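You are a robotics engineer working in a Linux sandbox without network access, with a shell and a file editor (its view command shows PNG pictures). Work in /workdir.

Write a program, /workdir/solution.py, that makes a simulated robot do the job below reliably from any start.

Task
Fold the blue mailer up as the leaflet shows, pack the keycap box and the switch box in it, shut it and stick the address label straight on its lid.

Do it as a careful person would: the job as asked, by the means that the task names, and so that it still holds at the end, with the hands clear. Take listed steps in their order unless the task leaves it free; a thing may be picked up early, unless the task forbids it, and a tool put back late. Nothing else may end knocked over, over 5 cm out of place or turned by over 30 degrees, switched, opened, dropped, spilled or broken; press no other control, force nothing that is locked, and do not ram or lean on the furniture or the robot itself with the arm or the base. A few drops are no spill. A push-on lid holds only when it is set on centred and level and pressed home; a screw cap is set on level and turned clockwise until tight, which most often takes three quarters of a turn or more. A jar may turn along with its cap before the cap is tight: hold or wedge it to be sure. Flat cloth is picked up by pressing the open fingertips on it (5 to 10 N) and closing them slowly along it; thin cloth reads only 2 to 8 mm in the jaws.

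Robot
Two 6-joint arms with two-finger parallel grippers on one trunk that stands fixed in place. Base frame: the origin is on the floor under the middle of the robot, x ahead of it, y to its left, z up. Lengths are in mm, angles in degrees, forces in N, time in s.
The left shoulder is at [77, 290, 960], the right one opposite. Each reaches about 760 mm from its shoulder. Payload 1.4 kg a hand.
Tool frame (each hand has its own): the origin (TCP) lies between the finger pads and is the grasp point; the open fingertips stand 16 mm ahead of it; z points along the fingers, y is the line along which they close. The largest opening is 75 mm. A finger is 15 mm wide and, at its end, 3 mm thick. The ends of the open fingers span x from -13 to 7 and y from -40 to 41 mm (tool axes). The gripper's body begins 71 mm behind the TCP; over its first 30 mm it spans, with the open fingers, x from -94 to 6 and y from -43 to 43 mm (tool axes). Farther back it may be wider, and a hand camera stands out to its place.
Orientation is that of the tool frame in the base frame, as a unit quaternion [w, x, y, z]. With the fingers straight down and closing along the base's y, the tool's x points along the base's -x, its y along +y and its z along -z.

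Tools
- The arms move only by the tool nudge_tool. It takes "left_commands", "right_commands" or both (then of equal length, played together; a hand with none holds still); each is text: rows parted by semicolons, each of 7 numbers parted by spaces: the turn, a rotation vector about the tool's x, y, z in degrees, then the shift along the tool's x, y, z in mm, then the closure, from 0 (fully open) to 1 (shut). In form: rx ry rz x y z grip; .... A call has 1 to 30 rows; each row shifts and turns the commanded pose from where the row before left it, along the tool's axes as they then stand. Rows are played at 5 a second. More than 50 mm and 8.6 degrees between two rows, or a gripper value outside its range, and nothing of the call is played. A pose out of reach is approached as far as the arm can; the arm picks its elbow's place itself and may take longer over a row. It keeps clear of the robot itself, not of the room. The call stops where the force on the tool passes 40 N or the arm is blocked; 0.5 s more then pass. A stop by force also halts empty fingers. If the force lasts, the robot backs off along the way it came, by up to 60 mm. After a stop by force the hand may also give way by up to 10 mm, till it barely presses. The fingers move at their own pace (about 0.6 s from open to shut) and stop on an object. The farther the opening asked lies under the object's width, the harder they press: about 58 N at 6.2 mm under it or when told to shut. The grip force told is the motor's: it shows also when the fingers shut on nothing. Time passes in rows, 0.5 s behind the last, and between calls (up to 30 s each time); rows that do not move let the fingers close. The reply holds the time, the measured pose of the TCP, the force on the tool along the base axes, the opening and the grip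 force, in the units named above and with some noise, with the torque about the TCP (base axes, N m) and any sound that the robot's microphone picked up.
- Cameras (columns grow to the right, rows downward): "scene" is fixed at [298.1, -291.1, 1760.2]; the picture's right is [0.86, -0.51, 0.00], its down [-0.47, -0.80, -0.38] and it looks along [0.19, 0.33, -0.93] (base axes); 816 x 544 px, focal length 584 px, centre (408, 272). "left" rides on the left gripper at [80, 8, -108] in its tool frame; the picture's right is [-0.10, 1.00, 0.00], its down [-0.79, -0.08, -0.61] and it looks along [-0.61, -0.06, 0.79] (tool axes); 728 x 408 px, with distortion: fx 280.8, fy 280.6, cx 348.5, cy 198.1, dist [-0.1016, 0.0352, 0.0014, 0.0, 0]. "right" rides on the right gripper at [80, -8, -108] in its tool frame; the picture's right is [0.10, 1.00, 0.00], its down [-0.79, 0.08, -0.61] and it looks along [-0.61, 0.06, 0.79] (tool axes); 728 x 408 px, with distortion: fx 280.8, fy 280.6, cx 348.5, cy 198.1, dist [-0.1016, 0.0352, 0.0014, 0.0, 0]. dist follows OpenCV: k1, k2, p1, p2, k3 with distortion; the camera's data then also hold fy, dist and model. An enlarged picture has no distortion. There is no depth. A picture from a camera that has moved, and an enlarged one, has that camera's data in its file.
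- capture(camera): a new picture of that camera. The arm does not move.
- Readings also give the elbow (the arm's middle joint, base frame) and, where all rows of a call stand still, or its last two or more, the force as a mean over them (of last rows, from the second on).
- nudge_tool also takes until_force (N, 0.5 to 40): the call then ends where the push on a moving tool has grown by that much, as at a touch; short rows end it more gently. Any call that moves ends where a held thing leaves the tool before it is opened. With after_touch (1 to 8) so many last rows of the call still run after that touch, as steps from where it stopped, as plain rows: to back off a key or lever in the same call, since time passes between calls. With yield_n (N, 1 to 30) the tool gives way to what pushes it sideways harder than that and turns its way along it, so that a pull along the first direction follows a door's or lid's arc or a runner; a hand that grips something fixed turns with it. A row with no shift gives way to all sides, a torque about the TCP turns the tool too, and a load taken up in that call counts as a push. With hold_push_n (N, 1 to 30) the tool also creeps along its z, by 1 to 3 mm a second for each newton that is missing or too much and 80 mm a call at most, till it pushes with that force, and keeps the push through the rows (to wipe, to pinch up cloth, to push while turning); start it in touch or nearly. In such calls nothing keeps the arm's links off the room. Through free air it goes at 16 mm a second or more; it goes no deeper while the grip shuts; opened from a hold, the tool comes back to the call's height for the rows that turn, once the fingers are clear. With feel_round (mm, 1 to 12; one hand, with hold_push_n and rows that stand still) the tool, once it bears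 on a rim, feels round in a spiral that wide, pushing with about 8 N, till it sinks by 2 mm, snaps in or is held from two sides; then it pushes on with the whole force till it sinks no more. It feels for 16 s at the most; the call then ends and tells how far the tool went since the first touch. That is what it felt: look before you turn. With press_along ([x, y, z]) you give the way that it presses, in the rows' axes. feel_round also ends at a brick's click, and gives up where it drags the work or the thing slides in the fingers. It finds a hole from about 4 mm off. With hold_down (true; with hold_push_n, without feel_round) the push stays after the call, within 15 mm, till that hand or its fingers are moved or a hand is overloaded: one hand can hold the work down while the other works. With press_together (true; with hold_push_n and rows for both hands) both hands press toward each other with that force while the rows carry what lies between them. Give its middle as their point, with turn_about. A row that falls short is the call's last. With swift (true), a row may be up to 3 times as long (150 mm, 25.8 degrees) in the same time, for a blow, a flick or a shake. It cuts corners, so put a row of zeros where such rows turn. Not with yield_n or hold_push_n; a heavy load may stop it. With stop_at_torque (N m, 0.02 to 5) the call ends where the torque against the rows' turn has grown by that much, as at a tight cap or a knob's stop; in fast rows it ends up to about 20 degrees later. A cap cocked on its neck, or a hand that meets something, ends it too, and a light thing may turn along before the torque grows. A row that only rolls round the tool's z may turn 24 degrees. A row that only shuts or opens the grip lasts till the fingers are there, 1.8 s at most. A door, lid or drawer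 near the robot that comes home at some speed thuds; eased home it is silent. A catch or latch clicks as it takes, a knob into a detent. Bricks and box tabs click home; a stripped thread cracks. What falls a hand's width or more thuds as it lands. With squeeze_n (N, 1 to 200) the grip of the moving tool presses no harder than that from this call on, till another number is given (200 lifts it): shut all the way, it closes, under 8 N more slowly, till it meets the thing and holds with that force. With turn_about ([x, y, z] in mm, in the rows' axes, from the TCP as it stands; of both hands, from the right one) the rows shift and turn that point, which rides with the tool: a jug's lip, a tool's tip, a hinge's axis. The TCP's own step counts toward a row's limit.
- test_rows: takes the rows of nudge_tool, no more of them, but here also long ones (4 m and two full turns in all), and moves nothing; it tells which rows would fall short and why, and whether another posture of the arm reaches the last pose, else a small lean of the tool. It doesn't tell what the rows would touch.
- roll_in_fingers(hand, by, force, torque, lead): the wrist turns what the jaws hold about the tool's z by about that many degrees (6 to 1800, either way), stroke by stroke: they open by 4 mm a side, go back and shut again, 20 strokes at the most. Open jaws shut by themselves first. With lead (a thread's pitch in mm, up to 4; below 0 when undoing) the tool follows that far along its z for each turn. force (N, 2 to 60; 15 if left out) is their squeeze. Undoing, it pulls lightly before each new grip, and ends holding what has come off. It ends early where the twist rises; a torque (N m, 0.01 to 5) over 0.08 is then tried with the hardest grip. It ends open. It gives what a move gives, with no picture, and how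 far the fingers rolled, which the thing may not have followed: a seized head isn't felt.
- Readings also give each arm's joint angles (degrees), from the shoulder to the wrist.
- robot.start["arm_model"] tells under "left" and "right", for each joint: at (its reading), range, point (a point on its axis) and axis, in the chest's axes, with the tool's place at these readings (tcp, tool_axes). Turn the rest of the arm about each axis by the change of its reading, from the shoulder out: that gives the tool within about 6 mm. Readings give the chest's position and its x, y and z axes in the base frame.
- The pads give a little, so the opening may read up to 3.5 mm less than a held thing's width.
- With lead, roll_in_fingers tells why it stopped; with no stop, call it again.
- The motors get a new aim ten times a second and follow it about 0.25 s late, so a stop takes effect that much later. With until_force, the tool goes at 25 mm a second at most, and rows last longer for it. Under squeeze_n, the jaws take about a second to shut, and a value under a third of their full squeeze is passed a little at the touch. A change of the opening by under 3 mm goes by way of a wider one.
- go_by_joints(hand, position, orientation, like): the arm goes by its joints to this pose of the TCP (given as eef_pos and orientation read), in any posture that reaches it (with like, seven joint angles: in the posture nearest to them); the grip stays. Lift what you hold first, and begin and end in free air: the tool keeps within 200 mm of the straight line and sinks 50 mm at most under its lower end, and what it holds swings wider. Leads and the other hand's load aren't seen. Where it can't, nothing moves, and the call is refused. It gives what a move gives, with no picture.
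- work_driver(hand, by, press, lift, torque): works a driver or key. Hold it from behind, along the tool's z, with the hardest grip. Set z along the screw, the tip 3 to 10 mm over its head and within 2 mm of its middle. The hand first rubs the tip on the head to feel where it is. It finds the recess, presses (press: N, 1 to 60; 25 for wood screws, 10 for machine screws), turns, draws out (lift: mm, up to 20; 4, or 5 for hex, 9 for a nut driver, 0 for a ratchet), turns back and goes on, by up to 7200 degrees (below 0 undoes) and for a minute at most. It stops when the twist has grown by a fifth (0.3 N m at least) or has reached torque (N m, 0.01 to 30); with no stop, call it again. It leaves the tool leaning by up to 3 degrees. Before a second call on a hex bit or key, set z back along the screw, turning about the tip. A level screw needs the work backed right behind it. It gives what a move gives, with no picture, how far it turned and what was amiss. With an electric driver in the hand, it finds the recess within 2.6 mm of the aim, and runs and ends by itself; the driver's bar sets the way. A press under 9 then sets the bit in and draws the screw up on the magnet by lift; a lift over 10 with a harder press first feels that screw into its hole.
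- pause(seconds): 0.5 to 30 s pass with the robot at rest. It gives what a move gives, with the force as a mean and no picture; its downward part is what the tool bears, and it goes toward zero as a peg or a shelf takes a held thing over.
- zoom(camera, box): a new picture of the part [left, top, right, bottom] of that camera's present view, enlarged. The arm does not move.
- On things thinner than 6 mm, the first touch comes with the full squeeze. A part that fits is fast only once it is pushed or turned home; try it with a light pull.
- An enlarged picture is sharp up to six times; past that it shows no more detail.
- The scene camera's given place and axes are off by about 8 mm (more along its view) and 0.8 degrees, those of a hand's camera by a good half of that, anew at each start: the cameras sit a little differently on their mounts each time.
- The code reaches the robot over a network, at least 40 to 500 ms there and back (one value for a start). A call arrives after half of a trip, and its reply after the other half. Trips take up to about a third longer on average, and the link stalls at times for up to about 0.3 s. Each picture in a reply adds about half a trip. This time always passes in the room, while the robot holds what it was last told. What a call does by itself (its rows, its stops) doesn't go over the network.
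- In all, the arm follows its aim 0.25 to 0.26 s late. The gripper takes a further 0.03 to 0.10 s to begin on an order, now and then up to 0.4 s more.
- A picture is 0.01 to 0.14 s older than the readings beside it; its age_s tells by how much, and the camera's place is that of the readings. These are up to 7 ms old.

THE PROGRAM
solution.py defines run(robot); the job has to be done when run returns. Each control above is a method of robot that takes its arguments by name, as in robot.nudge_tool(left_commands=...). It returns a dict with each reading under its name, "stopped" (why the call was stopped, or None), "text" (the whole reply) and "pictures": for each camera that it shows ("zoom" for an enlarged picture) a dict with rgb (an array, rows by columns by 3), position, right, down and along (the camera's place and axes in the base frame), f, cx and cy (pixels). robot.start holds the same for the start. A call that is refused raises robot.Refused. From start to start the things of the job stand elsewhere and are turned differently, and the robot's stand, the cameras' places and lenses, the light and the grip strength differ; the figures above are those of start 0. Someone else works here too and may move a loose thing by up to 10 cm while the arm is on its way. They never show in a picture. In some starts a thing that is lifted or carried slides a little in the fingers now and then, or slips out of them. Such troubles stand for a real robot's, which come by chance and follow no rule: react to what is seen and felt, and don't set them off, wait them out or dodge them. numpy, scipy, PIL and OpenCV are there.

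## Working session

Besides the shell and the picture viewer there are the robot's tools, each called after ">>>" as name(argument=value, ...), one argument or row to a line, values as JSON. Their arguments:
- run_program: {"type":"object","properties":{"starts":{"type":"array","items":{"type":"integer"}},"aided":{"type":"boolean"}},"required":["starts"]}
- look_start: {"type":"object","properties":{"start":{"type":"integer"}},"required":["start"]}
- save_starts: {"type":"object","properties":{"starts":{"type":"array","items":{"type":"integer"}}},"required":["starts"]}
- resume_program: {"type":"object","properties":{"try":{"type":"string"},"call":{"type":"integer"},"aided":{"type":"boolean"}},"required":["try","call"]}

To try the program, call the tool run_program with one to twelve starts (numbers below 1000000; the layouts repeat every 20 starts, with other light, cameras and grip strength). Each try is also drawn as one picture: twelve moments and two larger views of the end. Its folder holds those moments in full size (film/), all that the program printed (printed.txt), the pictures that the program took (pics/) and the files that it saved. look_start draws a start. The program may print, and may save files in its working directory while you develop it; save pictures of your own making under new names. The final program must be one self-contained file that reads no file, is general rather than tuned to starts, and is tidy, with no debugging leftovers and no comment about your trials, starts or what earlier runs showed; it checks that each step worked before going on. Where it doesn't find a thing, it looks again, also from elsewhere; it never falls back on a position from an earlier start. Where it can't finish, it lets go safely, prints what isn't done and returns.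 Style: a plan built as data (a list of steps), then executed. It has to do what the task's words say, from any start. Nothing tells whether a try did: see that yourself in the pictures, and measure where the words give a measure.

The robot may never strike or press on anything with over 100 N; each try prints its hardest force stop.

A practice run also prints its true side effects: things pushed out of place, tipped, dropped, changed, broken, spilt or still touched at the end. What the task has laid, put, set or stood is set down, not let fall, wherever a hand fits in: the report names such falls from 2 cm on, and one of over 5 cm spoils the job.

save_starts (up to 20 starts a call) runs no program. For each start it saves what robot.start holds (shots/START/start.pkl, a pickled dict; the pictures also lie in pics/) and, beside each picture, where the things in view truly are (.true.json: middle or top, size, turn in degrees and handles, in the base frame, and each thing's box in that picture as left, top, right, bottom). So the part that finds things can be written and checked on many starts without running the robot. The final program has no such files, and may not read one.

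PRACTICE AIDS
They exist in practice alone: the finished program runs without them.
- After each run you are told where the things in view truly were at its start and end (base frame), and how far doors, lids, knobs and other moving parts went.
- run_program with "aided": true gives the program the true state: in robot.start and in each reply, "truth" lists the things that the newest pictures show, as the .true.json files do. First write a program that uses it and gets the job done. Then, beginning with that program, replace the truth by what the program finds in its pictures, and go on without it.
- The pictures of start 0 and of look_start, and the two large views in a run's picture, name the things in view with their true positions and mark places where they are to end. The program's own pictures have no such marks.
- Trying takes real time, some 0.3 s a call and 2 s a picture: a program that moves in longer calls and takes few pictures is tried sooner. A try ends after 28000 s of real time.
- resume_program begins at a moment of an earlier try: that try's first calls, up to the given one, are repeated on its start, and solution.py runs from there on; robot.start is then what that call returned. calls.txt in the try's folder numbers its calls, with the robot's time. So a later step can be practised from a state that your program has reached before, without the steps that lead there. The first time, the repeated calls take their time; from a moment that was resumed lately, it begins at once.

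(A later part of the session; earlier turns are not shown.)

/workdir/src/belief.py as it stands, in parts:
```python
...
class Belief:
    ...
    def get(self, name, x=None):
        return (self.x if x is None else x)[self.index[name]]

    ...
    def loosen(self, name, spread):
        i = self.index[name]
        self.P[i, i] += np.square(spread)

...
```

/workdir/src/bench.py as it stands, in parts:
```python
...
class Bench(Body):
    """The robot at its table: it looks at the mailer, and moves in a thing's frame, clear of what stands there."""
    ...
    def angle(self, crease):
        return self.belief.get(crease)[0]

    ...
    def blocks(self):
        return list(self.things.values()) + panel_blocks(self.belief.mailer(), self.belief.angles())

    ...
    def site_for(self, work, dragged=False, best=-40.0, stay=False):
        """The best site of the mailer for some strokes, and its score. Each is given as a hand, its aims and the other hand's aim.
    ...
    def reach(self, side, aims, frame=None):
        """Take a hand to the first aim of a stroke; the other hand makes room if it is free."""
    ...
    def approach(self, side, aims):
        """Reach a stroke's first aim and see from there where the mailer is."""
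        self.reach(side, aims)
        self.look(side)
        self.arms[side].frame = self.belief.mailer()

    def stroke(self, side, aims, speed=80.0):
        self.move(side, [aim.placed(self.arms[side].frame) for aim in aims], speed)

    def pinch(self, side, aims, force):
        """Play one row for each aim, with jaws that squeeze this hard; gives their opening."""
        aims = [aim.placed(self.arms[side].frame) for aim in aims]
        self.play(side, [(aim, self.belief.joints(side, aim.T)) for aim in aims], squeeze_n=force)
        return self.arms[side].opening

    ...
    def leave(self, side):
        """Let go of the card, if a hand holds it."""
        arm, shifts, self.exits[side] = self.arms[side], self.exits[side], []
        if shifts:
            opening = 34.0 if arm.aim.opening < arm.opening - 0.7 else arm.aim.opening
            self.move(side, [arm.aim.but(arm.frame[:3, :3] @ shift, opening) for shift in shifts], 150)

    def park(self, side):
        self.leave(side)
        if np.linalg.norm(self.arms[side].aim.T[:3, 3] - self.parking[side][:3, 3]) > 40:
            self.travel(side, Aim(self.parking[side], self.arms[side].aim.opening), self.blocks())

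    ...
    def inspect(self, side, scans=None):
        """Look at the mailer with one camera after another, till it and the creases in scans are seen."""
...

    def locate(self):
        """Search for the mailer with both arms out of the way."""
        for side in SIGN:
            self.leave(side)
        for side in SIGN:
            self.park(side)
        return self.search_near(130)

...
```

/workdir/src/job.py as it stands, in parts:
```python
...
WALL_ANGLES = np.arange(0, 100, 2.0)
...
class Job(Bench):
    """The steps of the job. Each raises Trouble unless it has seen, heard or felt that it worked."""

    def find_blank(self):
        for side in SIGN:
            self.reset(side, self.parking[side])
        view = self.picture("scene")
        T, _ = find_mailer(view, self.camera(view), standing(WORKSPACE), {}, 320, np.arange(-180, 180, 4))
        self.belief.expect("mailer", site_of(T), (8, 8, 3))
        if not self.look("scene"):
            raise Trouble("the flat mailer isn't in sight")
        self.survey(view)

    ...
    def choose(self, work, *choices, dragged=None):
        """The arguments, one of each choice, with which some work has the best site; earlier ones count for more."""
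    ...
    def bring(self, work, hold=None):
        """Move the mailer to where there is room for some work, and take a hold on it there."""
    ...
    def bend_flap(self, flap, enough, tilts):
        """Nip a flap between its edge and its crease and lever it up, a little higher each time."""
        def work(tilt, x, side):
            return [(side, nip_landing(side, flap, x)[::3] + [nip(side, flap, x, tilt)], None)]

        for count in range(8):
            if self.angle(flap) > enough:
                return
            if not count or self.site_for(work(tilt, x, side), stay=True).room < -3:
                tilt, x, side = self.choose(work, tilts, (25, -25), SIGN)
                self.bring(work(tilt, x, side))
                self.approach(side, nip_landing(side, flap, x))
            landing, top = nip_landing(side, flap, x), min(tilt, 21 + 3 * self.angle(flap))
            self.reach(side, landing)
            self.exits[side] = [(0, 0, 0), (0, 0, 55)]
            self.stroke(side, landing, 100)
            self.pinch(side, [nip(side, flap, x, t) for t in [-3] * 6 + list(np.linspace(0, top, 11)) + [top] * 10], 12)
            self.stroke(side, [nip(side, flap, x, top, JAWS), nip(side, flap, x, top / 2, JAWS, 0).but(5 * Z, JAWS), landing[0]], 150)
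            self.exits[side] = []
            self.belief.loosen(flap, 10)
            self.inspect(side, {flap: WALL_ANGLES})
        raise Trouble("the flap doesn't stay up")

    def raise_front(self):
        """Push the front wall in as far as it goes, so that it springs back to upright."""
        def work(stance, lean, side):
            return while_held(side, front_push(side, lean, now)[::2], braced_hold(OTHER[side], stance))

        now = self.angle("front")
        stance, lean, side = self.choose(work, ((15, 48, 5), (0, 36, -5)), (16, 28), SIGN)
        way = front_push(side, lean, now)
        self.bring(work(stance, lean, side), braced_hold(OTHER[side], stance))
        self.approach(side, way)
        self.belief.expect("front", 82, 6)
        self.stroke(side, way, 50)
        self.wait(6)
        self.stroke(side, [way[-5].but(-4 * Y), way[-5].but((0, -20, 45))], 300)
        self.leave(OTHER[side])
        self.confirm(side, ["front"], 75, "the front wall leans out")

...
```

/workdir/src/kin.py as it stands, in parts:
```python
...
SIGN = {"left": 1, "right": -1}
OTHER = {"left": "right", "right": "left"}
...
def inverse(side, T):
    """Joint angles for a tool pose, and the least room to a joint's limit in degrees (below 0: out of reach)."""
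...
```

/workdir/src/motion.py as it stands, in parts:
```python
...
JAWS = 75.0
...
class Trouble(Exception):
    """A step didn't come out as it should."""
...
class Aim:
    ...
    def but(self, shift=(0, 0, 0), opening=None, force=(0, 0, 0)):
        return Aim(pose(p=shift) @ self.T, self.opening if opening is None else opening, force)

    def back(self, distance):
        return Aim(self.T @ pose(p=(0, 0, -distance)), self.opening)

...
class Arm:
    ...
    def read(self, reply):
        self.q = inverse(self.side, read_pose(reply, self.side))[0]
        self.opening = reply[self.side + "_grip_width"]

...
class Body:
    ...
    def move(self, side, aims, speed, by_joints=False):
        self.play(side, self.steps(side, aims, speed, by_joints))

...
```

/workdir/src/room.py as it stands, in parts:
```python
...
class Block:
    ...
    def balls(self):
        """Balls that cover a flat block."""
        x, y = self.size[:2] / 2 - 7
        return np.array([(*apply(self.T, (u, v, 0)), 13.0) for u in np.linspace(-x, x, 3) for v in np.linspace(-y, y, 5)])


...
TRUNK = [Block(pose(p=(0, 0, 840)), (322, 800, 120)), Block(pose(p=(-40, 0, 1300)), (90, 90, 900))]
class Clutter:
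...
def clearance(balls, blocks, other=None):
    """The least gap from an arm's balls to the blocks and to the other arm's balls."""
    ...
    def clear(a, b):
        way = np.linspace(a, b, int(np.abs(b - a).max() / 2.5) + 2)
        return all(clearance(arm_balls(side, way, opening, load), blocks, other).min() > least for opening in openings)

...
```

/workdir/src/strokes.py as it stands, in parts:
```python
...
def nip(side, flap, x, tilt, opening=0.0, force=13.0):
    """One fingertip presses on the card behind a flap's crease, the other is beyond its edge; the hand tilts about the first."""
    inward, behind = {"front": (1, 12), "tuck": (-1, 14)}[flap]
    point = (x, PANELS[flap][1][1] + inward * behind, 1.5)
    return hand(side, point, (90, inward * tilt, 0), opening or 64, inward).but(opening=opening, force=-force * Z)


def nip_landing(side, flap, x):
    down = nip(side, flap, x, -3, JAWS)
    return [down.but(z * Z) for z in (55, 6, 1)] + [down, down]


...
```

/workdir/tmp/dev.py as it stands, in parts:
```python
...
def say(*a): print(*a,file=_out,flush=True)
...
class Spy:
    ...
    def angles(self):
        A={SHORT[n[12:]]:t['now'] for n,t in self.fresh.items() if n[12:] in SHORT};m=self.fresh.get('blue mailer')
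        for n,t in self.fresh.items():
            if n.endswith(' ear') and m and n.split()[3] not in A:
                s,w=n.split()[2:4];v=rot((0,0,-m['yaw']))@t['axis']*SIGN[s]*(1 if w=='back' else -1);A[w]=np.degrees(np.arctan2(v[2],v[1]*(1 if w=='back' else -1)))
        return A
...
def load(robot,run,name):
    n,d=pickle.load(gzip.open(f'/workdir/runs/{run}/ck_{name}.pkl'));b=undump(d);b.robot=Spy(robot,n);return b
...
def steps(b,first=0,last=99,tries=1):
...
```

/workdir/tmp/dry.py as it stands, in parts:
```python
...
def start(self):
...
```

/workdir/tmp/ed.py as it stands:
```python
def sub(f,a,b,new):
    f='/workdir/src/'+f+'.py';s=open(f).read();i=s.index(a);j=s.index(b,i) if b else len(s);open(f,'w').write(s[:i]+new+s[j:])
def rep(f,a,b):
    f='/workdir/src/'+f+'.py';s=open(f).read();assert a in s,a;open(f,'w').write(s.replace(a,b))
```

View /workdir/tmp/a.png

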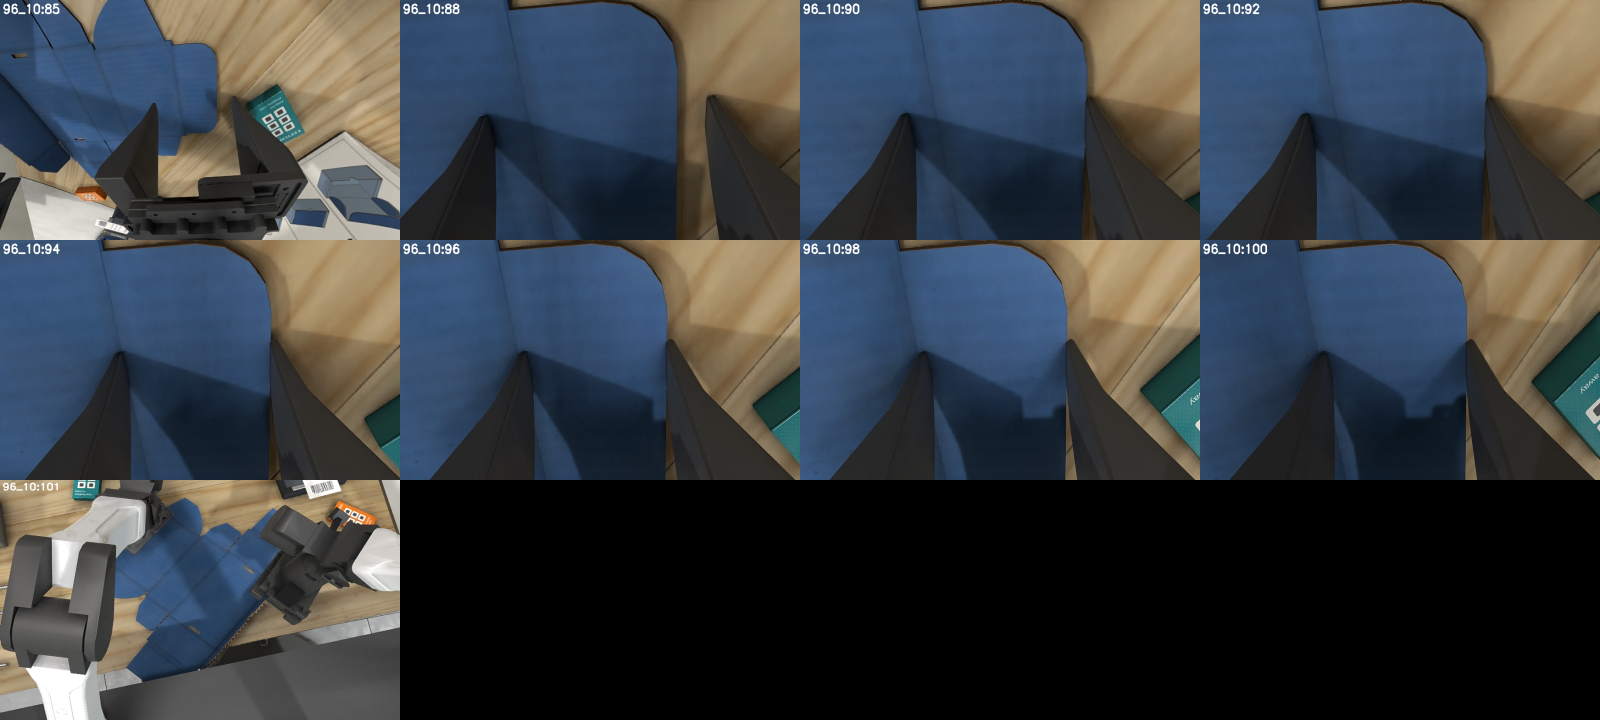

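```bash
cd /workdir && ls tmp/*.py | tr '\n' ' '; grep -n "def \|squeeze" tmp/p1.py tmp/p2.py | head -30; sed -n 1,45p tmp/p1.py; grep -n -A22 "def stand_tuck\|def pinch_tuck\|def raise_tuck\|def tuck_pinch" src_v1/*.py | cut -d- -f3- | head -70
```

```text
tmp/a10.py tmp/a11.py tmp/a2.py tmp/a3.py tmp/a4.py tmp/a5.py tmp/a6.py tmp/a7.py tmp/a8.py tmp/a9.py tmp/dev.py tmp/dev_old.py tmp/dry.py tmp/dry0.py tmp/e.py tmp/e1.py tmp/e10.py tmp/e11.py tmp/e12.py tmp/e13.py tmp/e14.py tmp/e15.py tmp/e16.py tmp/e17.py tmp/e18.py tmp/e19.py tmp/e2.py tmp/e20.py tmp/e21.py tmp/e22.py tmp/e23.py tmp/e24.py tmp/e25.py tmp/e26.py tmp/e27.py tmp/e28.py tmp/e29.py tmp/e3.py tmp/e30.py tmp/e31.py tmp/e32.py tmp/e33.py tmp/e4.py tmp/e5.py tmp/e6.py tmp/e7.py tmp/e8.py tmp/e9.py tmp/ed.py tmp/f1.py tmp/g1.py tmp/g2.py tmp/g3.py tmp/geo.py tmp/geo2.py tmp/kin.py tmp/lib.py tmp/lk.py tmp/mklay.py tmp/mont.py tmp/off.py tmp/p1.py tmp/p2.py tmp/p3.py tmp/p4.py tmp/plan.py tmp/plans.py tmp/r.py tmp/rect.py tmp/s1.py tmp/s2.py tmp/t.py tmp/t2.py tmp/p1.py:2:def nips(b,side,crease,x,az,tmax,hold=7):
tmp/p1.py:4:    def N(a,t,w,g,F=13,z=0):
tmp/p1.py:10:        rows(b,side,[N(a-3,t0,c+a-3,0)]*3,squeeze_n=8);w0=b.arms[side].opening
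tmp/p1.py:22:def drag(b,side,to):
tmp/p2.py:2:def ear_way(which,wall,top=143):
tmp/p2.py:9:def lid_grip(side,back,lid,w=0,x=56,lean=57,F=(0,0,0)):
tmp/p2.py:11:def flap(side,al,be,tilt,w=None,y=-8,lean=38,u=179):
tmp/p2.py:16:def rolled(side,a,deg,up=0):
tmp/p2.py:18:def tipped(x,z,deg=10,up=3): return apply(hinge((-80.25,0,0),(0,-1,0),deg),(x,-5,z))+(0,0,up)
tmp/p2.py:19:def grip_lid(b,o):
tmp/p2.py:22:    rows(b,o,[a.but(opening=w) for w in(26,12,0,0,0)],squeeze_n=50);hpeek(b,o,'grip')
tmp/p2.py:23:def ear(b,side,which,hold=5):
tmp/p2.py:27:def front_push(b,side,x=25):
tmp/p2.py:31:def carry(b,o,to,aim):
tmp/p2.py:33:def side_up(b,side):
tmp/p2.py:40:def side_over(b,side):
tmp/p2.py:44:    for q in(20,50): rows(b,side,[a.but(opening=0)]*4,squeeze_n=q);hpeek(b,side,('squeezed',q))
tmp/p2.py:48:def back_push(b,side):
tmp/p2.py:54:def wall_grip(side,wall,w=0,F=(0,0,0)): return hand(side,on('front',42,-80.5,{'front':wall}),(90,wall-90,30),w,0,F)
tmp/p2.py:55:def pinch_way(side,wall):
tmp/p2.py:57:def ear_pinch(b,side):
tmp/p2.py:61:    rows(b,side,[A[-1].toward(a,k) for k in(.2,.4,.6,.8,1,1,1)],squeeze_n=10);hpeek(b,side,'pinched')
tmp/p2.py:64:def ears_grip(side,z=10,w=0,F=0): return hand(side,(76,17,z),(0,0,45),w,0,(0,0,-F))
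tmp/p2.py:65:def grip_ears(b,side):
tmp/p2.py:68:    rows(b,side,[ears_grip(side,20,w) for w in(22,10,0,0,0,0)],squeeze_n=6);peek(b,'light',150)
tmp/p2.py:70:    rows(b,side,[ears_grip(side,10,0,9)]*4,squeeze_n=50);hpeek(b,side,'hard',90)
tmp/p2.py:72:def ear_aims(side,which,wall,top=155):
tmp/p2.py:80:def ear(b,side,which,hold=4):
tmp/p2.py:85:def grip_wall(b,o):
tmp/p2.py:88:    rows(b,o,[a.but(opening=w) for w in(22,10,0,0,0)],squeeze_n=50);hpeek(b,o,'grip')

def nips(b,side,crease,x,az,tmax,hold=7):
    B=b.belief;hy=PANELS[crease][1][1];d,r={'front':(1,56.6),'tuck':(-1,50)}[crease];f=d*round(sin(az))
    def N(a,t,w,g,F=13,z=0):
        aim=hand(side,(x,hy+d*a,1.5+z),(az,f*d*d*t*(1),0),w,f,(0,0,-F));aim.opening=g;return aim
    for k in range(6):
        al=B.get(crease)[0];c=r*cos(al);a=min(75-c-5.5-3*(al>8),15);t0=-3 if al<4 else -1
        if k==0: b.reach(side,N(a,t0,75,75,0,30));b.look(side);cmp(b,'pre')
        b.stroke(side,[N(a,t0,75,75,0,20),N(a,t0,75,75,0,6),N(a,t0,75,75,0,1),N(a,t0,75,75)],100)
        rows(b,side,[N(a-3,t0,c+a-3,0)]*3,squeeze_n=8);w0=b.arms[side].opening
        if al<30 and w0<c-8: say('missed',w0);w=w0;guess=al
        else:
            rows(b,side,[N((a-3)*max(0,1-1.5*s)+1,tmax*s,(c+(a-3)*max(0,1-1.5*s))*(1-s*.5*(al>33)),0,min(13,17-11*s)) for s in np.arange(1,7)/6]);w=b.arms[side].opening
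            rows(b,side,[N(1,tmax,w,0,5)]*3);w2=b.arms[side].opening;hpeek(b,side,(k,w0,w,w2));w=w2
            if w<8 and al>25:
                wait(b,hold);hpeek(b,side);b.stroke(side,[N(1,0,w,0,3)],150);b.stroke(side,[N(14,0,40,40,0,6),N(14,0,40,40,0,65)],150)
                B.expect(crease,.6*(90+tmax),8);B.loosen('mailer',(6,6,3));b.look(side);cmp(b,'done');return
            guess=.5*(tmax+np.degrees(np.arccos(min(1,w/r)))) if w>8 else al+5
            b.stroke(side,[N(8,tmax-10,75,75,0,8)],200)
        b.stroke(side,[N(a,0,75,75,0,30)],200)
        B.expect(crease,guess,8);B.loosen('mailer',(6,6,3));b.look(side);cmp(b,k)
def drag(b,side,to):
    B=b.belief;b.hold(side,hand(side,(10,5,1.5),(90,0,0),70),12,62)
    a=b.arms[side].aim;D=pose(rot((0,0,to[2])),(*to[:2],741.45))@inv(B.frame());T=D@a.T;F=unit((T-a.T)[:3,3])*6.5-(0,0,12)
    b.move({side:[Aim(a.T,a.opening,F),Aim(T,a.opening,F),Aim(T,a.opening,(0,0,-10))]},80);b.release(side,40)
    B.expect('mailer',to,(10,10,4));b.look('scene');cmp(b,'dragged')
```

```bash
cd /workdir && cat > tmp/e.py <<'E'
exec(open('/workdir/tmp/ed.py').read())
rep('job','landing, top = nip_landing(side, flap, x), min(tilt, 21 + 3 * self.angle(flap))','landing = nip_landing(side, flap, x)')
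rep('job','[-3] * 6 + list(np.linspace(0, top, 11)) + [top] * 10], 12)','[-3] * 6 + list(np.linspace(0, tilt, 12)) + [tilt] * 8], 8)')
rep('job','[nip(side, flap, x, top, JAWS), nip(side, flap, x, top / 2, JAWS, 0)','[nip(side, flap, x, tilt, JAWS), nip(side, flap, x, tilt / 2, JAWS, 0)')
E
python3 tmp/e.py; cat > tmp/r.py <<'E'

def run(robot):
    b=load(robot,'095_start10',6)
    steps(b,6,8)
E
./mk tmp/r.py
```

```text
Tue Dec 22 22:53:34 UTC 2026
```

>>> resume_program(
  try="095_start10",
  call=73,
  aided=true,
)

```text
start 10: the program ran to its end; ended at 284 s after 62 calls; force stops 0; side effects: none; picture: runs/097_start10/film.png
truly, at the start (base frame, mm): blue mailer middle [302.0, 50.0, 741.0], turned -88.0 degrees; keycap box middle [575.0, 260.0, 748.0], turned -105.0 degrees; blue mailer inside top [306.0, 50.0, 743.0], turned -88.0 degrees; switch box middle [386.0, -183.0, 748.0], turned -41.0 degrees; address label middle [466.0, -133.0, 815.0], turned -86.0 degrees; blue mailer left back ear middle [377.0, 151.0, 741.0], turned to 0.0 degrees (shut 90.0, open 0.0); blue mailer left wall top middle [298.0, 191.0, 741.0], turned to -0.0 degrees (shut 90.0, open 0.0); blue mailer left outer wall middle [299.0, 159.0, 741.0], turned to -0.0 degrees (shut 90.0, open 0.0); blue mailer left inner wall middle [297.0, 222.0, 741.0], turned to -0.0 degrees (shut 90.0, open 0.0); blue mailer right inner wall middle [307.0, -121.0, 741.0], turned to -0.0 degrees (shut 90.0, open 0.0); blue mailer right wall top middle [306.0, -90.0, 741.0], turned to -0.0 degrees (shut 90.0, open 0.0); label feeder middle [509.0, -130.0, 777.0], turned -86.0 degrees; blue mailer left lid wing middle [456.0, 145.0, 741.0], turned to 0.0 degrees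 (shut 90.0, open 0.0); blue mailer right outer wall middle [305.0, -59.0, 741.0], turned to -0.0 degrees (shut 90.0, open 0.0); blue mailer right back ear middle [383.0, -46.0, 741.0], turned to 0.0 degrees (shut 90.0, open 0.0); blue mailer left front ear middle [222.0, 147.0, 741.0], turned to -0.0 degrees (shut 90.0, open 0.0)
truly, at the end (base frame, mm): blue mailer middle [278.0, 62.0, 742.0], turned -42.0 degrees; keycap box middle [575.0, 260.0, 748.0], turned -105.0 degrees; blue mailer inside top [281.0, 65.0, 743.0], turned -42.0 degrees; switch box middle [386.0, -183.0, 748.0], turned -41.0 degrees; address label middle [466.0, -133.0, 815.0], turned -86.0 degrees; blue mailer tuck flap middle [423.0, 221.0, 764.0], turned to 65.7 degrees (shut 90.0, open 0.0); blue mailer right front ear middle [314.0, -46.0, 768.0], turned to -0.1 degrees (shut 90.0, open 0.0); blue mailer front wall middle [240.0, 20.0, 769.0], turned to 77.8 degrees (shut 90.0, open 0.0); blue mailer lid middle [383.0, 178.0, 742.0], turned to 0.0 degrees (shut 90.0, open 0.0); blue mailer right outer wall middle [359.0, -11.0, 742.0], turned to -0.0 degrees (shut 90.0, open 0.0); blue mailer left lid wing middle [317.0, 238.0, 742.0], turned to 0.6 degrees (shut 90.0, open 0.0); blue mailer right wall top middle [383.0, -33.0, 742.0], turned to 0.0 degrees (shut 90.0, open 0.0); blue mailer right inner wall middle [406.0, -54.0, 742.0], turned to 0.0 degrees (shut 90.0, open 0.0); blue mailer right back ear middle [404.0, 53.0, 742.0], turned to 0.5 degrees (shut 90.0, open 0.0); blue mailer right lid wing middle [450.0, 118.0, 742.0], turned to 0.7 degrees (shut 90.0, open 0.0); blue mailer back wall middle [331.0, 120.0, 742.0], turned to -0.0 degrees (shut 90.0, open 0.0)
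truly, parts that move: blue mailer left back ear turns from 90 (shut) to 0 (open) degrees: 0 at the start, 0 to 0.3 on the way, 0.3 at the end; blue mailer left wall top turns from 90 (shut) to 0 (open) degrees: -0 at the start, -0 to -0 on the way, 0 at the end; blue mailer left outer wall turns from 90 (shut) to 0 (open) degrees: -0 at the start, -0 to 0.1 on the way, -0 at the end; blue mailer left inner wall turns from 90 (shut) to 0 (open) degrees: -0 at the start, -0 to -0 on the way, -0 at the end; blue mailer right inner wall turns from 90 (shut) to 0 (open) degrees: -0 at the start, -0 to -0 on the way, 0 at the end; blue mailer right wall top turns from 90 (shut) to 0 (open) degrees: -0 at the start, -0.1 to -0 on the way, 0 at the end; blue mailer left lid wing turns from 90 (shut) to 0 (open) degrees: 0 at the start, 0 to 0.6 on the way, 0.6 at the end; blue mailer right outer wall turns from 90 (shut) to 0 (open) degrees: -0 at the start, -0 to 0.5 on the way, -0 at the end
```

```bash
cd /workdir && ./show 6
```

```text
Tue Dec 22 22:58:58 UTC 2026
=== runs/097_start10
## 6 stand the tuck flap up call 73 t 0 cpu 1
   chose (40,25,'left')
  75 r 120/176 353,83,-89 err 7,8,0 front=77/82
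     right pinch 78 aim 42,-57,29 is 41,-57,29 lag [ 0.3  0.6 -0.5 -0.2  0.6  0.3] w 2.4 F -1,-2,0
   site 290,85,-51 14
  80 s 135/184 292,80,-51 err 6,4,-0 
  83 l 118/140 291,80,-51 err 5,4,-0 
     left pinch 86 aim -25,215,22 is -25,202,1 lag [ 0.1  2.3  1.3  2.5 -3.7  1.6] w 0.1 F 2,-0,7
  88 l 126/146 288,78,-51 err 5,6,0 tuck=5/3
     left pinch 91 aim -25,215,22 is -27,202,1 lag [ 0.3  2.5  1.2  2.1 -3.5  1.7] w 0.0 F 2,1,7
  93 l 132/149 278,66,-50 err 5,6,-0 
     left pinch 96 aim -25,215,22 is -25,202,2 lag [ 0.2  2.4  1.1  2.2 -3.5  1.5] w 0.2 F 3,-0,5
  98 l 126/148 273,60,-50 err 5,6,-0 tuck=8/8
   chose (40,25,'left')
  100 r 122/152 273,59,-50 err 5,5,-0 
     right pinch 104 aim 42,-57,29 is 41,-56,30 lag [ 0.2 -0.3 -0.3 -0.3 -0.  -0. ] w 2.4 F -0,0,0
   site 305,100,-43 16
  106 s 110/155 302,97,-43 err 4,4,0 
  109 l 128/149 302,98,-43 err 4,5,0 
     left pinch 112 aim -25,215,22 is -24,216,17 lag [ 0.9  3.1  2.3  0.9 -6.8  2.5] w 47.4 F 3,3,12
  114 l 129/142 297,92,-42 err 4,7,1 tuck=19/20
     left pinch 117 aim -25,215,22 is -23,216,16 lag [ 0.8  2.8  2.3  1.  -6.9  2.4] w 44.6 F 3,2,11
  119 l 130/146 293,86,-42 err 4,7,1 tuck=31/32
     left pinch 122 aim -25,215,22 is -24,211,16 lag [ 0.1  3.1  1.9  0.1 -7.1  1.9] w 35.7 F 2,-1,12
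  124 l 121/147 288,79,-43 err 4,6,0 tuck=39/40
     left pinch 127 aim -25,215,22 is -24,212,13 lag [ 0.5  2.7  1.9  0.4 -6.4  2. ] w 37.3 F 2,2,11
  129 l 124/141 285,73,-42 err 5,7,1 tuck=46/43
     left pinch 132 aim -25,215,22 is -25,201,3 lag [-0.1  2.1  1.4  0.  -3.4  1.3] w 2.9 F 2,1,8
  134 l 89/147 283,68,-42 err 5,6,0 tuck=68/66
TROUBLE 6 Trouble("the flap doesn't stay up") ['bend_flap:raise Trouble("the flap doesn\'t stay up"']
  135 peek failed 283,68,-42 err 5,6,0 
```

```bash
cd /workdir && for n in 073 074 075 076 077 078 079 080; do for d in runs/${n}_*; do echo "$d $(stat -c %y $d/pics/$(ls $d/pics | head -1) | cut -c12-19) $(stat -c %y $d/calls.txt | cut -c12-19) $(stat -c %y $d/film.png | cut -c12-19) $(tail -1 $d/calls.txt | cut -c1-30) pics $(ls $d/pics/*.png | wc -l)"; done; done 2>/dev/null | tail -32
```

```text
runs/073_start10 00:00:00 00:00:00 00:00:00 451 819.5 s zoom pics 2
runs/074_start10 00:00:00 00:00:00 00:00:00 474 852.4 s zoom pics 11
runs/075_start10 00:00:00 00:00:00 00:00:00 506 900.0 s zoom pics 10
runs/076_start0 00:00:00 00:00:00 00:00:00 15 15.1 s zoom pics 11
runs/076_start1 00:00:00 00:00:00 00:00:00 34 43.0 s zoom pics 19
runs/076_start2 00:00:00 00:00:00 00:00:00 9 12.0 s zoom pics 8
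runs/076_start3 00:00:00 00:00:00 00:00:00 154 215.9 s zoom pics 41
runs/076_start4 00:00:00 00:00:00 00:00:00 106 179.3 s zoom pics 31
runs/076_start5 00:00:00 00:00:00 00:00:00 183 300.5 s zoom pics 60
runs/076_start6 00:00:00 00:00:00 00:00:00 37 40.6 s zoom pics 21
runs/076_start7 00:00:00 00:00:00 00:00:00 49 74.0 s zoom pics 24
runs/076_start8 00:00:00 00:00:00 00:00:00 40 50.8 s zoom pics 22
runs/076_start9 00:00:00 00:00:00 00:00:00 194 275.2 s zoom pics 52
runs/077_start0 00:00:00 00:00:00 00:00:00 41 48.1 s zoom pics 23
runs/077_start10 00:00:00 00:00:00 00:00:00 38 56.5 s zoom pics 21
runs/077_start2 00:00:00 00:00:00 00:00:00 34 41.4 s zoom pics 20
runs/077_start4 00:00:00 00:00:00 00:00:00 47 79.3 s zoom pics 24
runs/078_start4 00:00:00 00:00:00 00:00:00 35 55.7 s nudge_tool pics 2
runs/079_start4 00:00:00 00:00:00 00:00:00 59 84.1 s zoom pics 13
runs/080_start4 00:00:00 00:00:00 00:00:00 59 103.3 s zoom pics 11
```

```bash
cd /workdir && cat > tmp/e.py <<'E'
exec(open('/workdir/tmp/ed.py').read())
sub('job','''        for count in range(8):
            if self.angle(flap) > enough''','    def raise_front','''        nips = 0
        while self.angle(flap) < enough:
            if nips > 11:
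                raise Trouble("the flap doesn't stay up")
            if not nips or self.site_for(work(tilt, x, side), stay=True).room < -3:
                tilt, x, side = self.choose(work, tilts, (25, -25), SIGN)
                self.bring(work(tilt, x, side))
                self.approach(side, nip_landing(side, flap, x))
            landing = nip_landing(side, flap, x)
            self.reach(side, landing)
            self.exits[side] = [(0, 0, 0), (0, 0, 55)]
            self.stroke(side, landing, 150)
            self.pinch(side, nip_levering(side, flap, x, tilt), 12)
            self.stroke(side, [nip(side, flap, x, tilt, JAWS).but(6 * Z), nip(side, flap, x, tilt / 2, JAWS).but(30 * Z), landing[0]], 200)
            self.exits[side] = []
            self.belief.loosen(flap, 10)
            self.inspect(side, {flap: WALL_ANGLES})
            nips += 1

''')
rep('strokes','''def front_push''','''def nip_levering(side, flap, x, tilt):
    return [nip(side, flap, x, t) for t in [-3] * 6 + list(np.linspace(0, tilt, 12)) + [tilt] * 4]


def front_push''')
rep('bench','''    def locate(self):
        """Search for the mailer with both arms out of the way."""
        for side in SIGN:
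            self.leave(side)
''','''    def locate(self):
        """Search for the mailer with both arms out of the way."""
        for side in SIGN:
            self.withdraw(side)
''')
rep('bench','''    def park(self, side):''','''    def withdraw(self, side):
        """Let go, and draw a hand out from among the card, wherever a stroke has left it."""
        self.leave(side)
        aim = self.arms[side].aim
        ways = [aim.but()] + [aim.back(back).but(up * Z) for back, up in ((40, 10), (70, 10), (40, 50), (0, 80))]
        ways = [way for way in ways if inverse(side, way.T)[1] > 0 and clearance(self.balls(side, way), TRUNK, self.balls(OTHER[side])) > 0]
        if ways:
            self.move(side, [max(ways, key=lambda way: min(clearance(self.balls(side, way), self.blocks()), 10))], 120)

    def park(self, side):''')
rep('job','''    def find_blank(self):''','''    def recover(self):
        """Get ready to try a step again."""
        self.belief.loosen("mailer", (10, 10, 4))
        if "clutter" in self.things and not self.locate():
            raise Trouble("the mailer can't be made out")

    def find_blank(self):''')
E
python3 tmp/e.py; cat > tmp/r.py <<'E'

import random
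PINCH=0
def run(robot):
    global nip_levering
    b=Job(Spy(robot));rnd=random.Random(str(robot.start['left_eef_pos']));V={}
    def nip_levering(side,flap,x,tilt):
        V.update(f=flap,q=rnd.choice((8,13,22)),n=rnd.choice((5,18)),t0=rnd.choice((-3,-7)),tilt=tilt,was=b.robot.angles().get(flap,0))
        return [nip(side,flap,x,t) for t in [V['t0']]*7+list(np.linspace(0,tilt,V['n']))+[tilt]*4]
    p=Bench.pinch;ins=Bench.inspect
    def p2(b,side,aims,f):
        if f!=12: return p(b,side,aims,f)
        V['w']=p(b,side,aims,V['q']);return V['w']
    def ins2(b,*a):
        ins(b,*a)
        if V: say('NIP',*V.values(),'->',b.robot.angles().get(V['f']));V.clear()
    Bench.pinch,Bench.inspect=p2,ins2
    steps(b,0,8,2)
E
./mk tmp/r.py
```

```text
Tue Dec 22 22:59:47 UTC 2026
```

>>> run_program(
  starts=[0,1,4,5,6,7,8,10,12,13],
  aided=true,
)

```text
start 0: the program ran to its end; ended at 232 s after 134 calls; force stops 0; side effects: none; picture: runs/098_start0/film.png
truly, at the start (base frame, mm): blue mailer middle [442.0, 79.0, 741.0], turned -122.0 degrees; keycap box middle [621.0, 276.0, 748.0], turned -135.0 degrees; blue mailer inside top [445.0, 77.0, 743.0], turned -122.0 degrees; switch box middle [464.0, -206.0, 748.0], turned -98.0 degrees; address label middle [580.0, -156.0, 815.0], turned -110.0 degrees; blue mailer front wall middle [375.0, 122.0, 741.0], turned to 0.0 degrees (shut 90.0, open 0.0); blue mailer right front ear middle [323.0, 38.0, 741.0], turned to -0.0 degrees (shut 90.0, open 0.0); blue mailer left front ear middle [429.0, 204.0, 741.0], turned to -0.0 degrees (shut 90.0, open 0.0); blue mailer right outer wall middle [383.0, -13.0, 741.0], turned to -0.0 degrees (shut 90.0, open 0.0); blue mailer left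 outer wall middle [500.0, 171.0, 741.0], turned to -0.0 degrees (shut 90.0, open 0.0); blue mailer right wall top middle [366.0, -39.0, 741.0], turned to -0.0 degrees (shut 90.0, open 0.0); blue mailer left wall top middle [517.0, 198.0, 741.0], turned to -0.0 degrees (shut 90.0, open 0.0); blue mailer right inner wall middle [349.0, -66.0, 741.0], turned to -0.0 degrees (shut 90.0, open 0.0); blue mailer back wall middle [508.0, 37.0, 741.0], turned to -0.0 degrees (shut 90.0, open 0.0); blue mailer left inner wall middle [534.0, 224.0, 741.0], turned to -0.0 degrees (shut 90.0, open 0.0); blue mailer right back ear middle [454.0, -46.0, 741.0], turned to 0.0 degrees (shut 90.0, open 0.0)
truly, at the end (base frame, mm): blue mailer middle [441.0, 92.0, 742.0], turned -122.0 degrees; keycap box middle [621.0, 276.0, 748.0], turned -135.0 degrees; blue mailer inside top [444.0, 90.0, 743.0], turned -122.0 degrees; switch box middle [464.0, -206.0, 748.0], turned -98.0 degrees; address label middle [580.0, -156.0, 815.0], turned -110.0 degrees; blue mailer front wall middle [380.0, 130.0, 760.0], turned to 40.7 degrees (shut 90.0, open 0.0); blue mailer right front ear middle [328.0, 46.0, 759.0], turned to 0.6 degrees (shut 90.0, open 0.0); blue mailer back wall middle [508.0, 49.0, 742.0], turned to 0.0 degrees (shut 90.0, open 0.0); blue mailer left front ear middle [434.0, 213.0, 759.0], turned to 0.3 degrees (shut 90.0, open 0.0); blue mailer right outer wall middle [383.0, 0.0, 742.0], turned to 0.2 degrees (shut 90.0, open 0.0); blue mailer left outer wall middle [499.0, 184.0, 742.0], turned to 0.1 degrees (shut 90.0, open 0.0); blue mailer right back ear middle [454.0, -33.0, 742.0], turned to 0.1 degrees (shut 90.0, open 0.0); blue mailer right wall top middle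 [366.0, -27.0, 742.0], turned to -0.1 degrees (shut 90.0, open 0.0); blue mailer left back ear middle [559.0, 134.0, 742.0], turned to 0.2 degrees (shut 90.0, open 0.0); blue mailer left wall top middle [516.0, 211.0, 742.0], turned to -0.0 degrees (shut 90.0, open 0.0); blue mailer right inner wall middle [349.0, -54.0, 742.0], turned to -0.0 degrees (shut 90.0, open 0.0)
truly, parts that move: blue mailer front wall turns from 90 (shut) to 0 (open) degrees: 0 at the start, 0 to 72.3 on the way, 40.7 at the end; blue mailer right front ear turns from 90 (shut) to 0 (open) degrees: -0 at the start, -0 to 0.7 on the way, 0.6 at the end; blue mailer left front ear turns from 90 (shut) to 0 (open) degrees: -0 at the start, -0 to 0.3 on the way, 0.3 at the end; blue mailer right outer wall turns from 90 (shut) to 0 (open) degrees: -0 at the start, -0 to 0.2 on the way, 0.2 at the end; blue mailer left outer wall turns from 90 (shut) to 0 (open) degrees: -0 at the start, -0 to 0.3 on the way, 0.1 at the end; blue mailer right wall top turns from 90 (shut) to 0 (open) degrees: -0 at the start, -0.1 to -0 on the way, -0.1 at the end; blue mailer left wall top turns from 90 (shut) to 0 (open) degrees: -0 at the start, -0 to -0 on the way, -0 at the end; blue mailer right inner wall turns from 90 (shut) to 0 (open) degrees: -0 at the start, -0 to -0 on the way, -0 at the end

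start 1: the program ran to its end; ended at 89 s after 86 calls; force stops 0; side effects: none; picture: runs/098_start1/film.png
truly, at the start (base frame, mm): blue mailer middle [301.0, 117.0, 741.0], turned -98.0 degrees; keycap box middle [474.0, 331.0, 748.0], turned 14.0 degrees; blue mailer inside top [305.0, 116.0, 743.0], turned -98.0 degrees; switch box middle [236.0, -167.0, 748.0], turned -58.0 degrees; address label middle [356.0, -173.0, 815.0], turned -61.0 degrees; blue mailer left wall top middle [320.0, 257.0, 741.0], turned to -0.0 degrees (shut 90.0, open 0.0); blue mailer left outer wall middle [316.0, 225.0, 741.0], turned to -0.0 degrees (shut 90.0, open 0.0); blue mailer left inner wall middle [325.0, 287.0, 741.0], turned to -0.0 degrees (shut 90.0, open 0.0); blue mailer left front ear middle [238.0, 226.0, 741.0], turned to -0.0 degrees (shut 90.0, open 0.0); blue mailer left back ear middle [391.0, 204.0, 741.0], turned to 0.0 degrees (shut 90.0, open 0.0); blue mailer right inner wall middle [277.0, -53.0, 741.0], turned to -0.0 degrees (shut 90.0, open 0.0); blue mailer right wall top middle [281.0, -22.0, 741.0], turned to -0.0 degrees (shut 90.0, open 0.0); blue mailer front wall middle [223.0, 128.0, 741.0], turned to 0.0 degrees (shut 90.0, open 0.0); blue mailer back wall middle [379.0, 106.0, 741.0], turned to -0.0 degrees (shut 90.0, open 0.0); blue mailer right outer wall middle [285.0, 9.0, 741.0], turned to -0.0 degrees (shut 90.0, open 0.0); blue mailer left lid wing middle [468.0, 184.0, 741.0], turned to 0.0 degrees (shut 90.0, open 0.0)
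truly, at the end (base frame, mm): blue mailer middle [301.0, 110.0, 742.0], turned -97.0 degrees; keycap box middle [474.0, 331.0, 748.0], turned 14.0 degrees; blue mailer inside top [305.0, 109.0, 743.0], turned -97.0 degrees; switch box middle [236.0, -167.0, 748.0], turned -58.0 degrees; address label middle [356.0, -173.0, 815.0], turned -61.0 degrees; blue mailer back wall middle [380.0, 100.0, 742.0], turned to 0.0 degrees (shut 90.0, open 0.0); blue mailer front wall middle [223.0, 120.0, 742.0], turned to 0.0 degrees (shut 90.0, open 0.0); blue mailer right outer wall middle [288.0, 2.0, 742.0], turned to 0.0 degrees (shut 90.0, open 0.0); blue mailer right back ear middle [366.0, 2.0, 742.0], turned to 0.0 degrees (shut 90.0, open 0.0); blue mailer left back ear middle [390.0, 199.0, 742.0], turned to 0.2 degrees (shut 90.0, open 0.0); blue mailer left outer wall middle [314.0, 218.0, 742.0], turned to 0.0 degrees (shut 90.0, open 0.0); blue mailer lid middle [456.0, 91.0, 742.0], turned to 0.2 degrees (shut 90.0, open 0.0); blue mailer right wall top middle [284.0, -30.0, 742.0], turned to 0.0 degrees (shut 90.0, open 0.0); blue mailer right front ear middle [212.0, 21.0, 742.0], turned to -0.0 degrees (shut 90.0, open 0.0); blue mailer left front ear middle [236.0, 218.0, 742.0], turned to 0.0 degrees (shut 90.0, open 0.0); blue mailer left wall top middle [318.0, 250.0, 742.0], turned to 0.0 degrees (shut 90.0, open 0.0)
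truly, parts that move: blue mailer left wall top turns from 90 (shut) to 0 (open) degrees: -0 at the start, -0 to -0 on the way, 0 at the end; blue mailer left outer wall turns from 90 (shut) to 0 (open) degrees: -0 at the start, -0 to 0.1 on the way, 0 at the end; blue mailer left inner wall turns from 90 (shut) to 0 (open) degrees: -0 at the start, -0 to -0 on the way, -0 at the end; blue mailer left front ear turns from 90 (shut) to 0 (open) degrees: -0 at the start, -0 to -0 on the way, 0 at the end; blue mailer left back ear turns from 90 (shut) to 0 (open) degrees: 0 at the start, 0 to 0.2 on the way, 0.2 at the end; blue mailer right inner wall turns from 90 (shut) to 0 (open) degrees: -0 at the start, -0 to -0 on the way, 0 at the end; blue mailer right wall top turns from 90 (shut) to 0 (open) degrees: -0 at the start, -0 to -0 on the way, 0 at the end; blue mailer front wall turns from 90 (shut) to 0 (open) degrees: 0 at the start, 0 to 0 on the way, 0 at the end

start 4: the program ran to its end; ended at 220 s after 110 calls; force stops 1, the hardest at 40 N; side effects: none; picture: runs/098_start4/film.png
truly, at the start (base frame, mm): blue mailer middle [325.0, -43.0, 741.0], turned -59.0 degrees; keycap box middle [476.0, 233.0, 748.0], turned -90.0 degrees; blue mailer inside top [329.0, -41.0, 743.0], turned -59.0 degrees; switch box middle [267.0, -240.0, 748.0], turned -54.0 degrees; address label middle [514.0, -192.0, 815.0], turned -79.0 degrees; blue mailer left outer wall middle [269.0, 50.0, 741.0], turned to -0.0 degrees (shut 90.0, open 0.0); blue mailer left wall top middle [253.0, 78.0, 741.0], turned to -0.0 degrees (shut 90.0, open 0.0); blue mailer right front ear middle [310.0, -168.0, 741.0], turned to -0.0 degrees (shut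 90.0, open 0.0); blue mailer left inner wall middle [237.0, 104.0, 741.0], turned to -0.0 degrees (shut 90.0, open 0.0); blue mailer left front ear middle [208.0, 2.0, 741.0], turned to -0.0 degrees (shut 90.0, open 0.0); blue mailer left back ear middle [341.0, 82.0, 741.0], turned to 0.0 degrees (shut 90.0, open 0.0); blue mailer right wall top middle [398.0, -164.0, 741.0], turned to -0.0 degrees (shut 90.0, open 0.0); blue mailer right inner wall middle [414.0, -190.0, 741.0], turned to -0.0 degrees (shut 90.0, open 0.0); blue mailer right outer wall middle [381.0, -136.0, 741.0], turned to -0.0 degrees (shut 90.0, open 0.0); blue mailer front wall middle [258.0, -83.0, 741.0], turned to 0.0 degrees (shut 90.0, open 0.0); blue mailer back wall middle [393.0, -2.0, 741.0], turned to -0.0 degrees (shut 90.0, open 0.0)
truly, at the end (base frame, mm): blue mailer middle [349.0, -50.0, 742.0], turned -57.0 degrees; keycap box middle [476.0, 233.0, 748.0], turned -90.0 degrees; blue mailer inside top [353.0, -48.0, 743.0], turned -57.0 degrees; switch box middle [267.0, -240.0, 748.0], turned -54.0 degrees; address label middle [514.0, -192.0, 815.0], turned -79.0 degrees; blue mailer front wall middle [302.0, -81.0, 769.0], turned to 76.8 degrees (shut 90.0, open 0.0); blue mailer right front ear middle [354.0, -165.0, 767.0], turned to -7.1 degrees (shut 90.0, open 0.0); blue mailer right outer wall middle [409.0, -141.0, 742.0], turned to 0.0 degrees (shut 90.0, open 0.0); blue mailer right wall top middle [426.0, -168.0, 742.0], turned to -0.0 degrees (shut 90.0, open 0.0); blue mailer right back ear middle [468.0, -91.0, 742.0], turned to 0.4 degrees (shut 90.0, open 0.0); blue mailer back wall middle [416.0, -7.0, 742.0], turned to -0.2 degrees (shut 90.0, open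 0.0); blue mailer right inner wall middle [443.0, -194.0, 742.0], turned to -0.0 degrees (shut 90.0, open 0.0); blue mailer left front ear middle [246.0, 0.0, 767.0], turned to -7.1 degrees (shut 90.0, open 0.0); blue mailer left outer wall middle [290.0, 41.0, 742.0], turned to 0.1 degrees (shut 90.0, open 0.0); blue mailer left back ear middle [360.0, 75.0, 742.0], turned to 0.2 degrees (shut 90.0, open 0.0); blue mailer right lid wing middle [529.0, -40.0, 742.0], turned to 0.1 degrees (shut 90.0, open 0.0)
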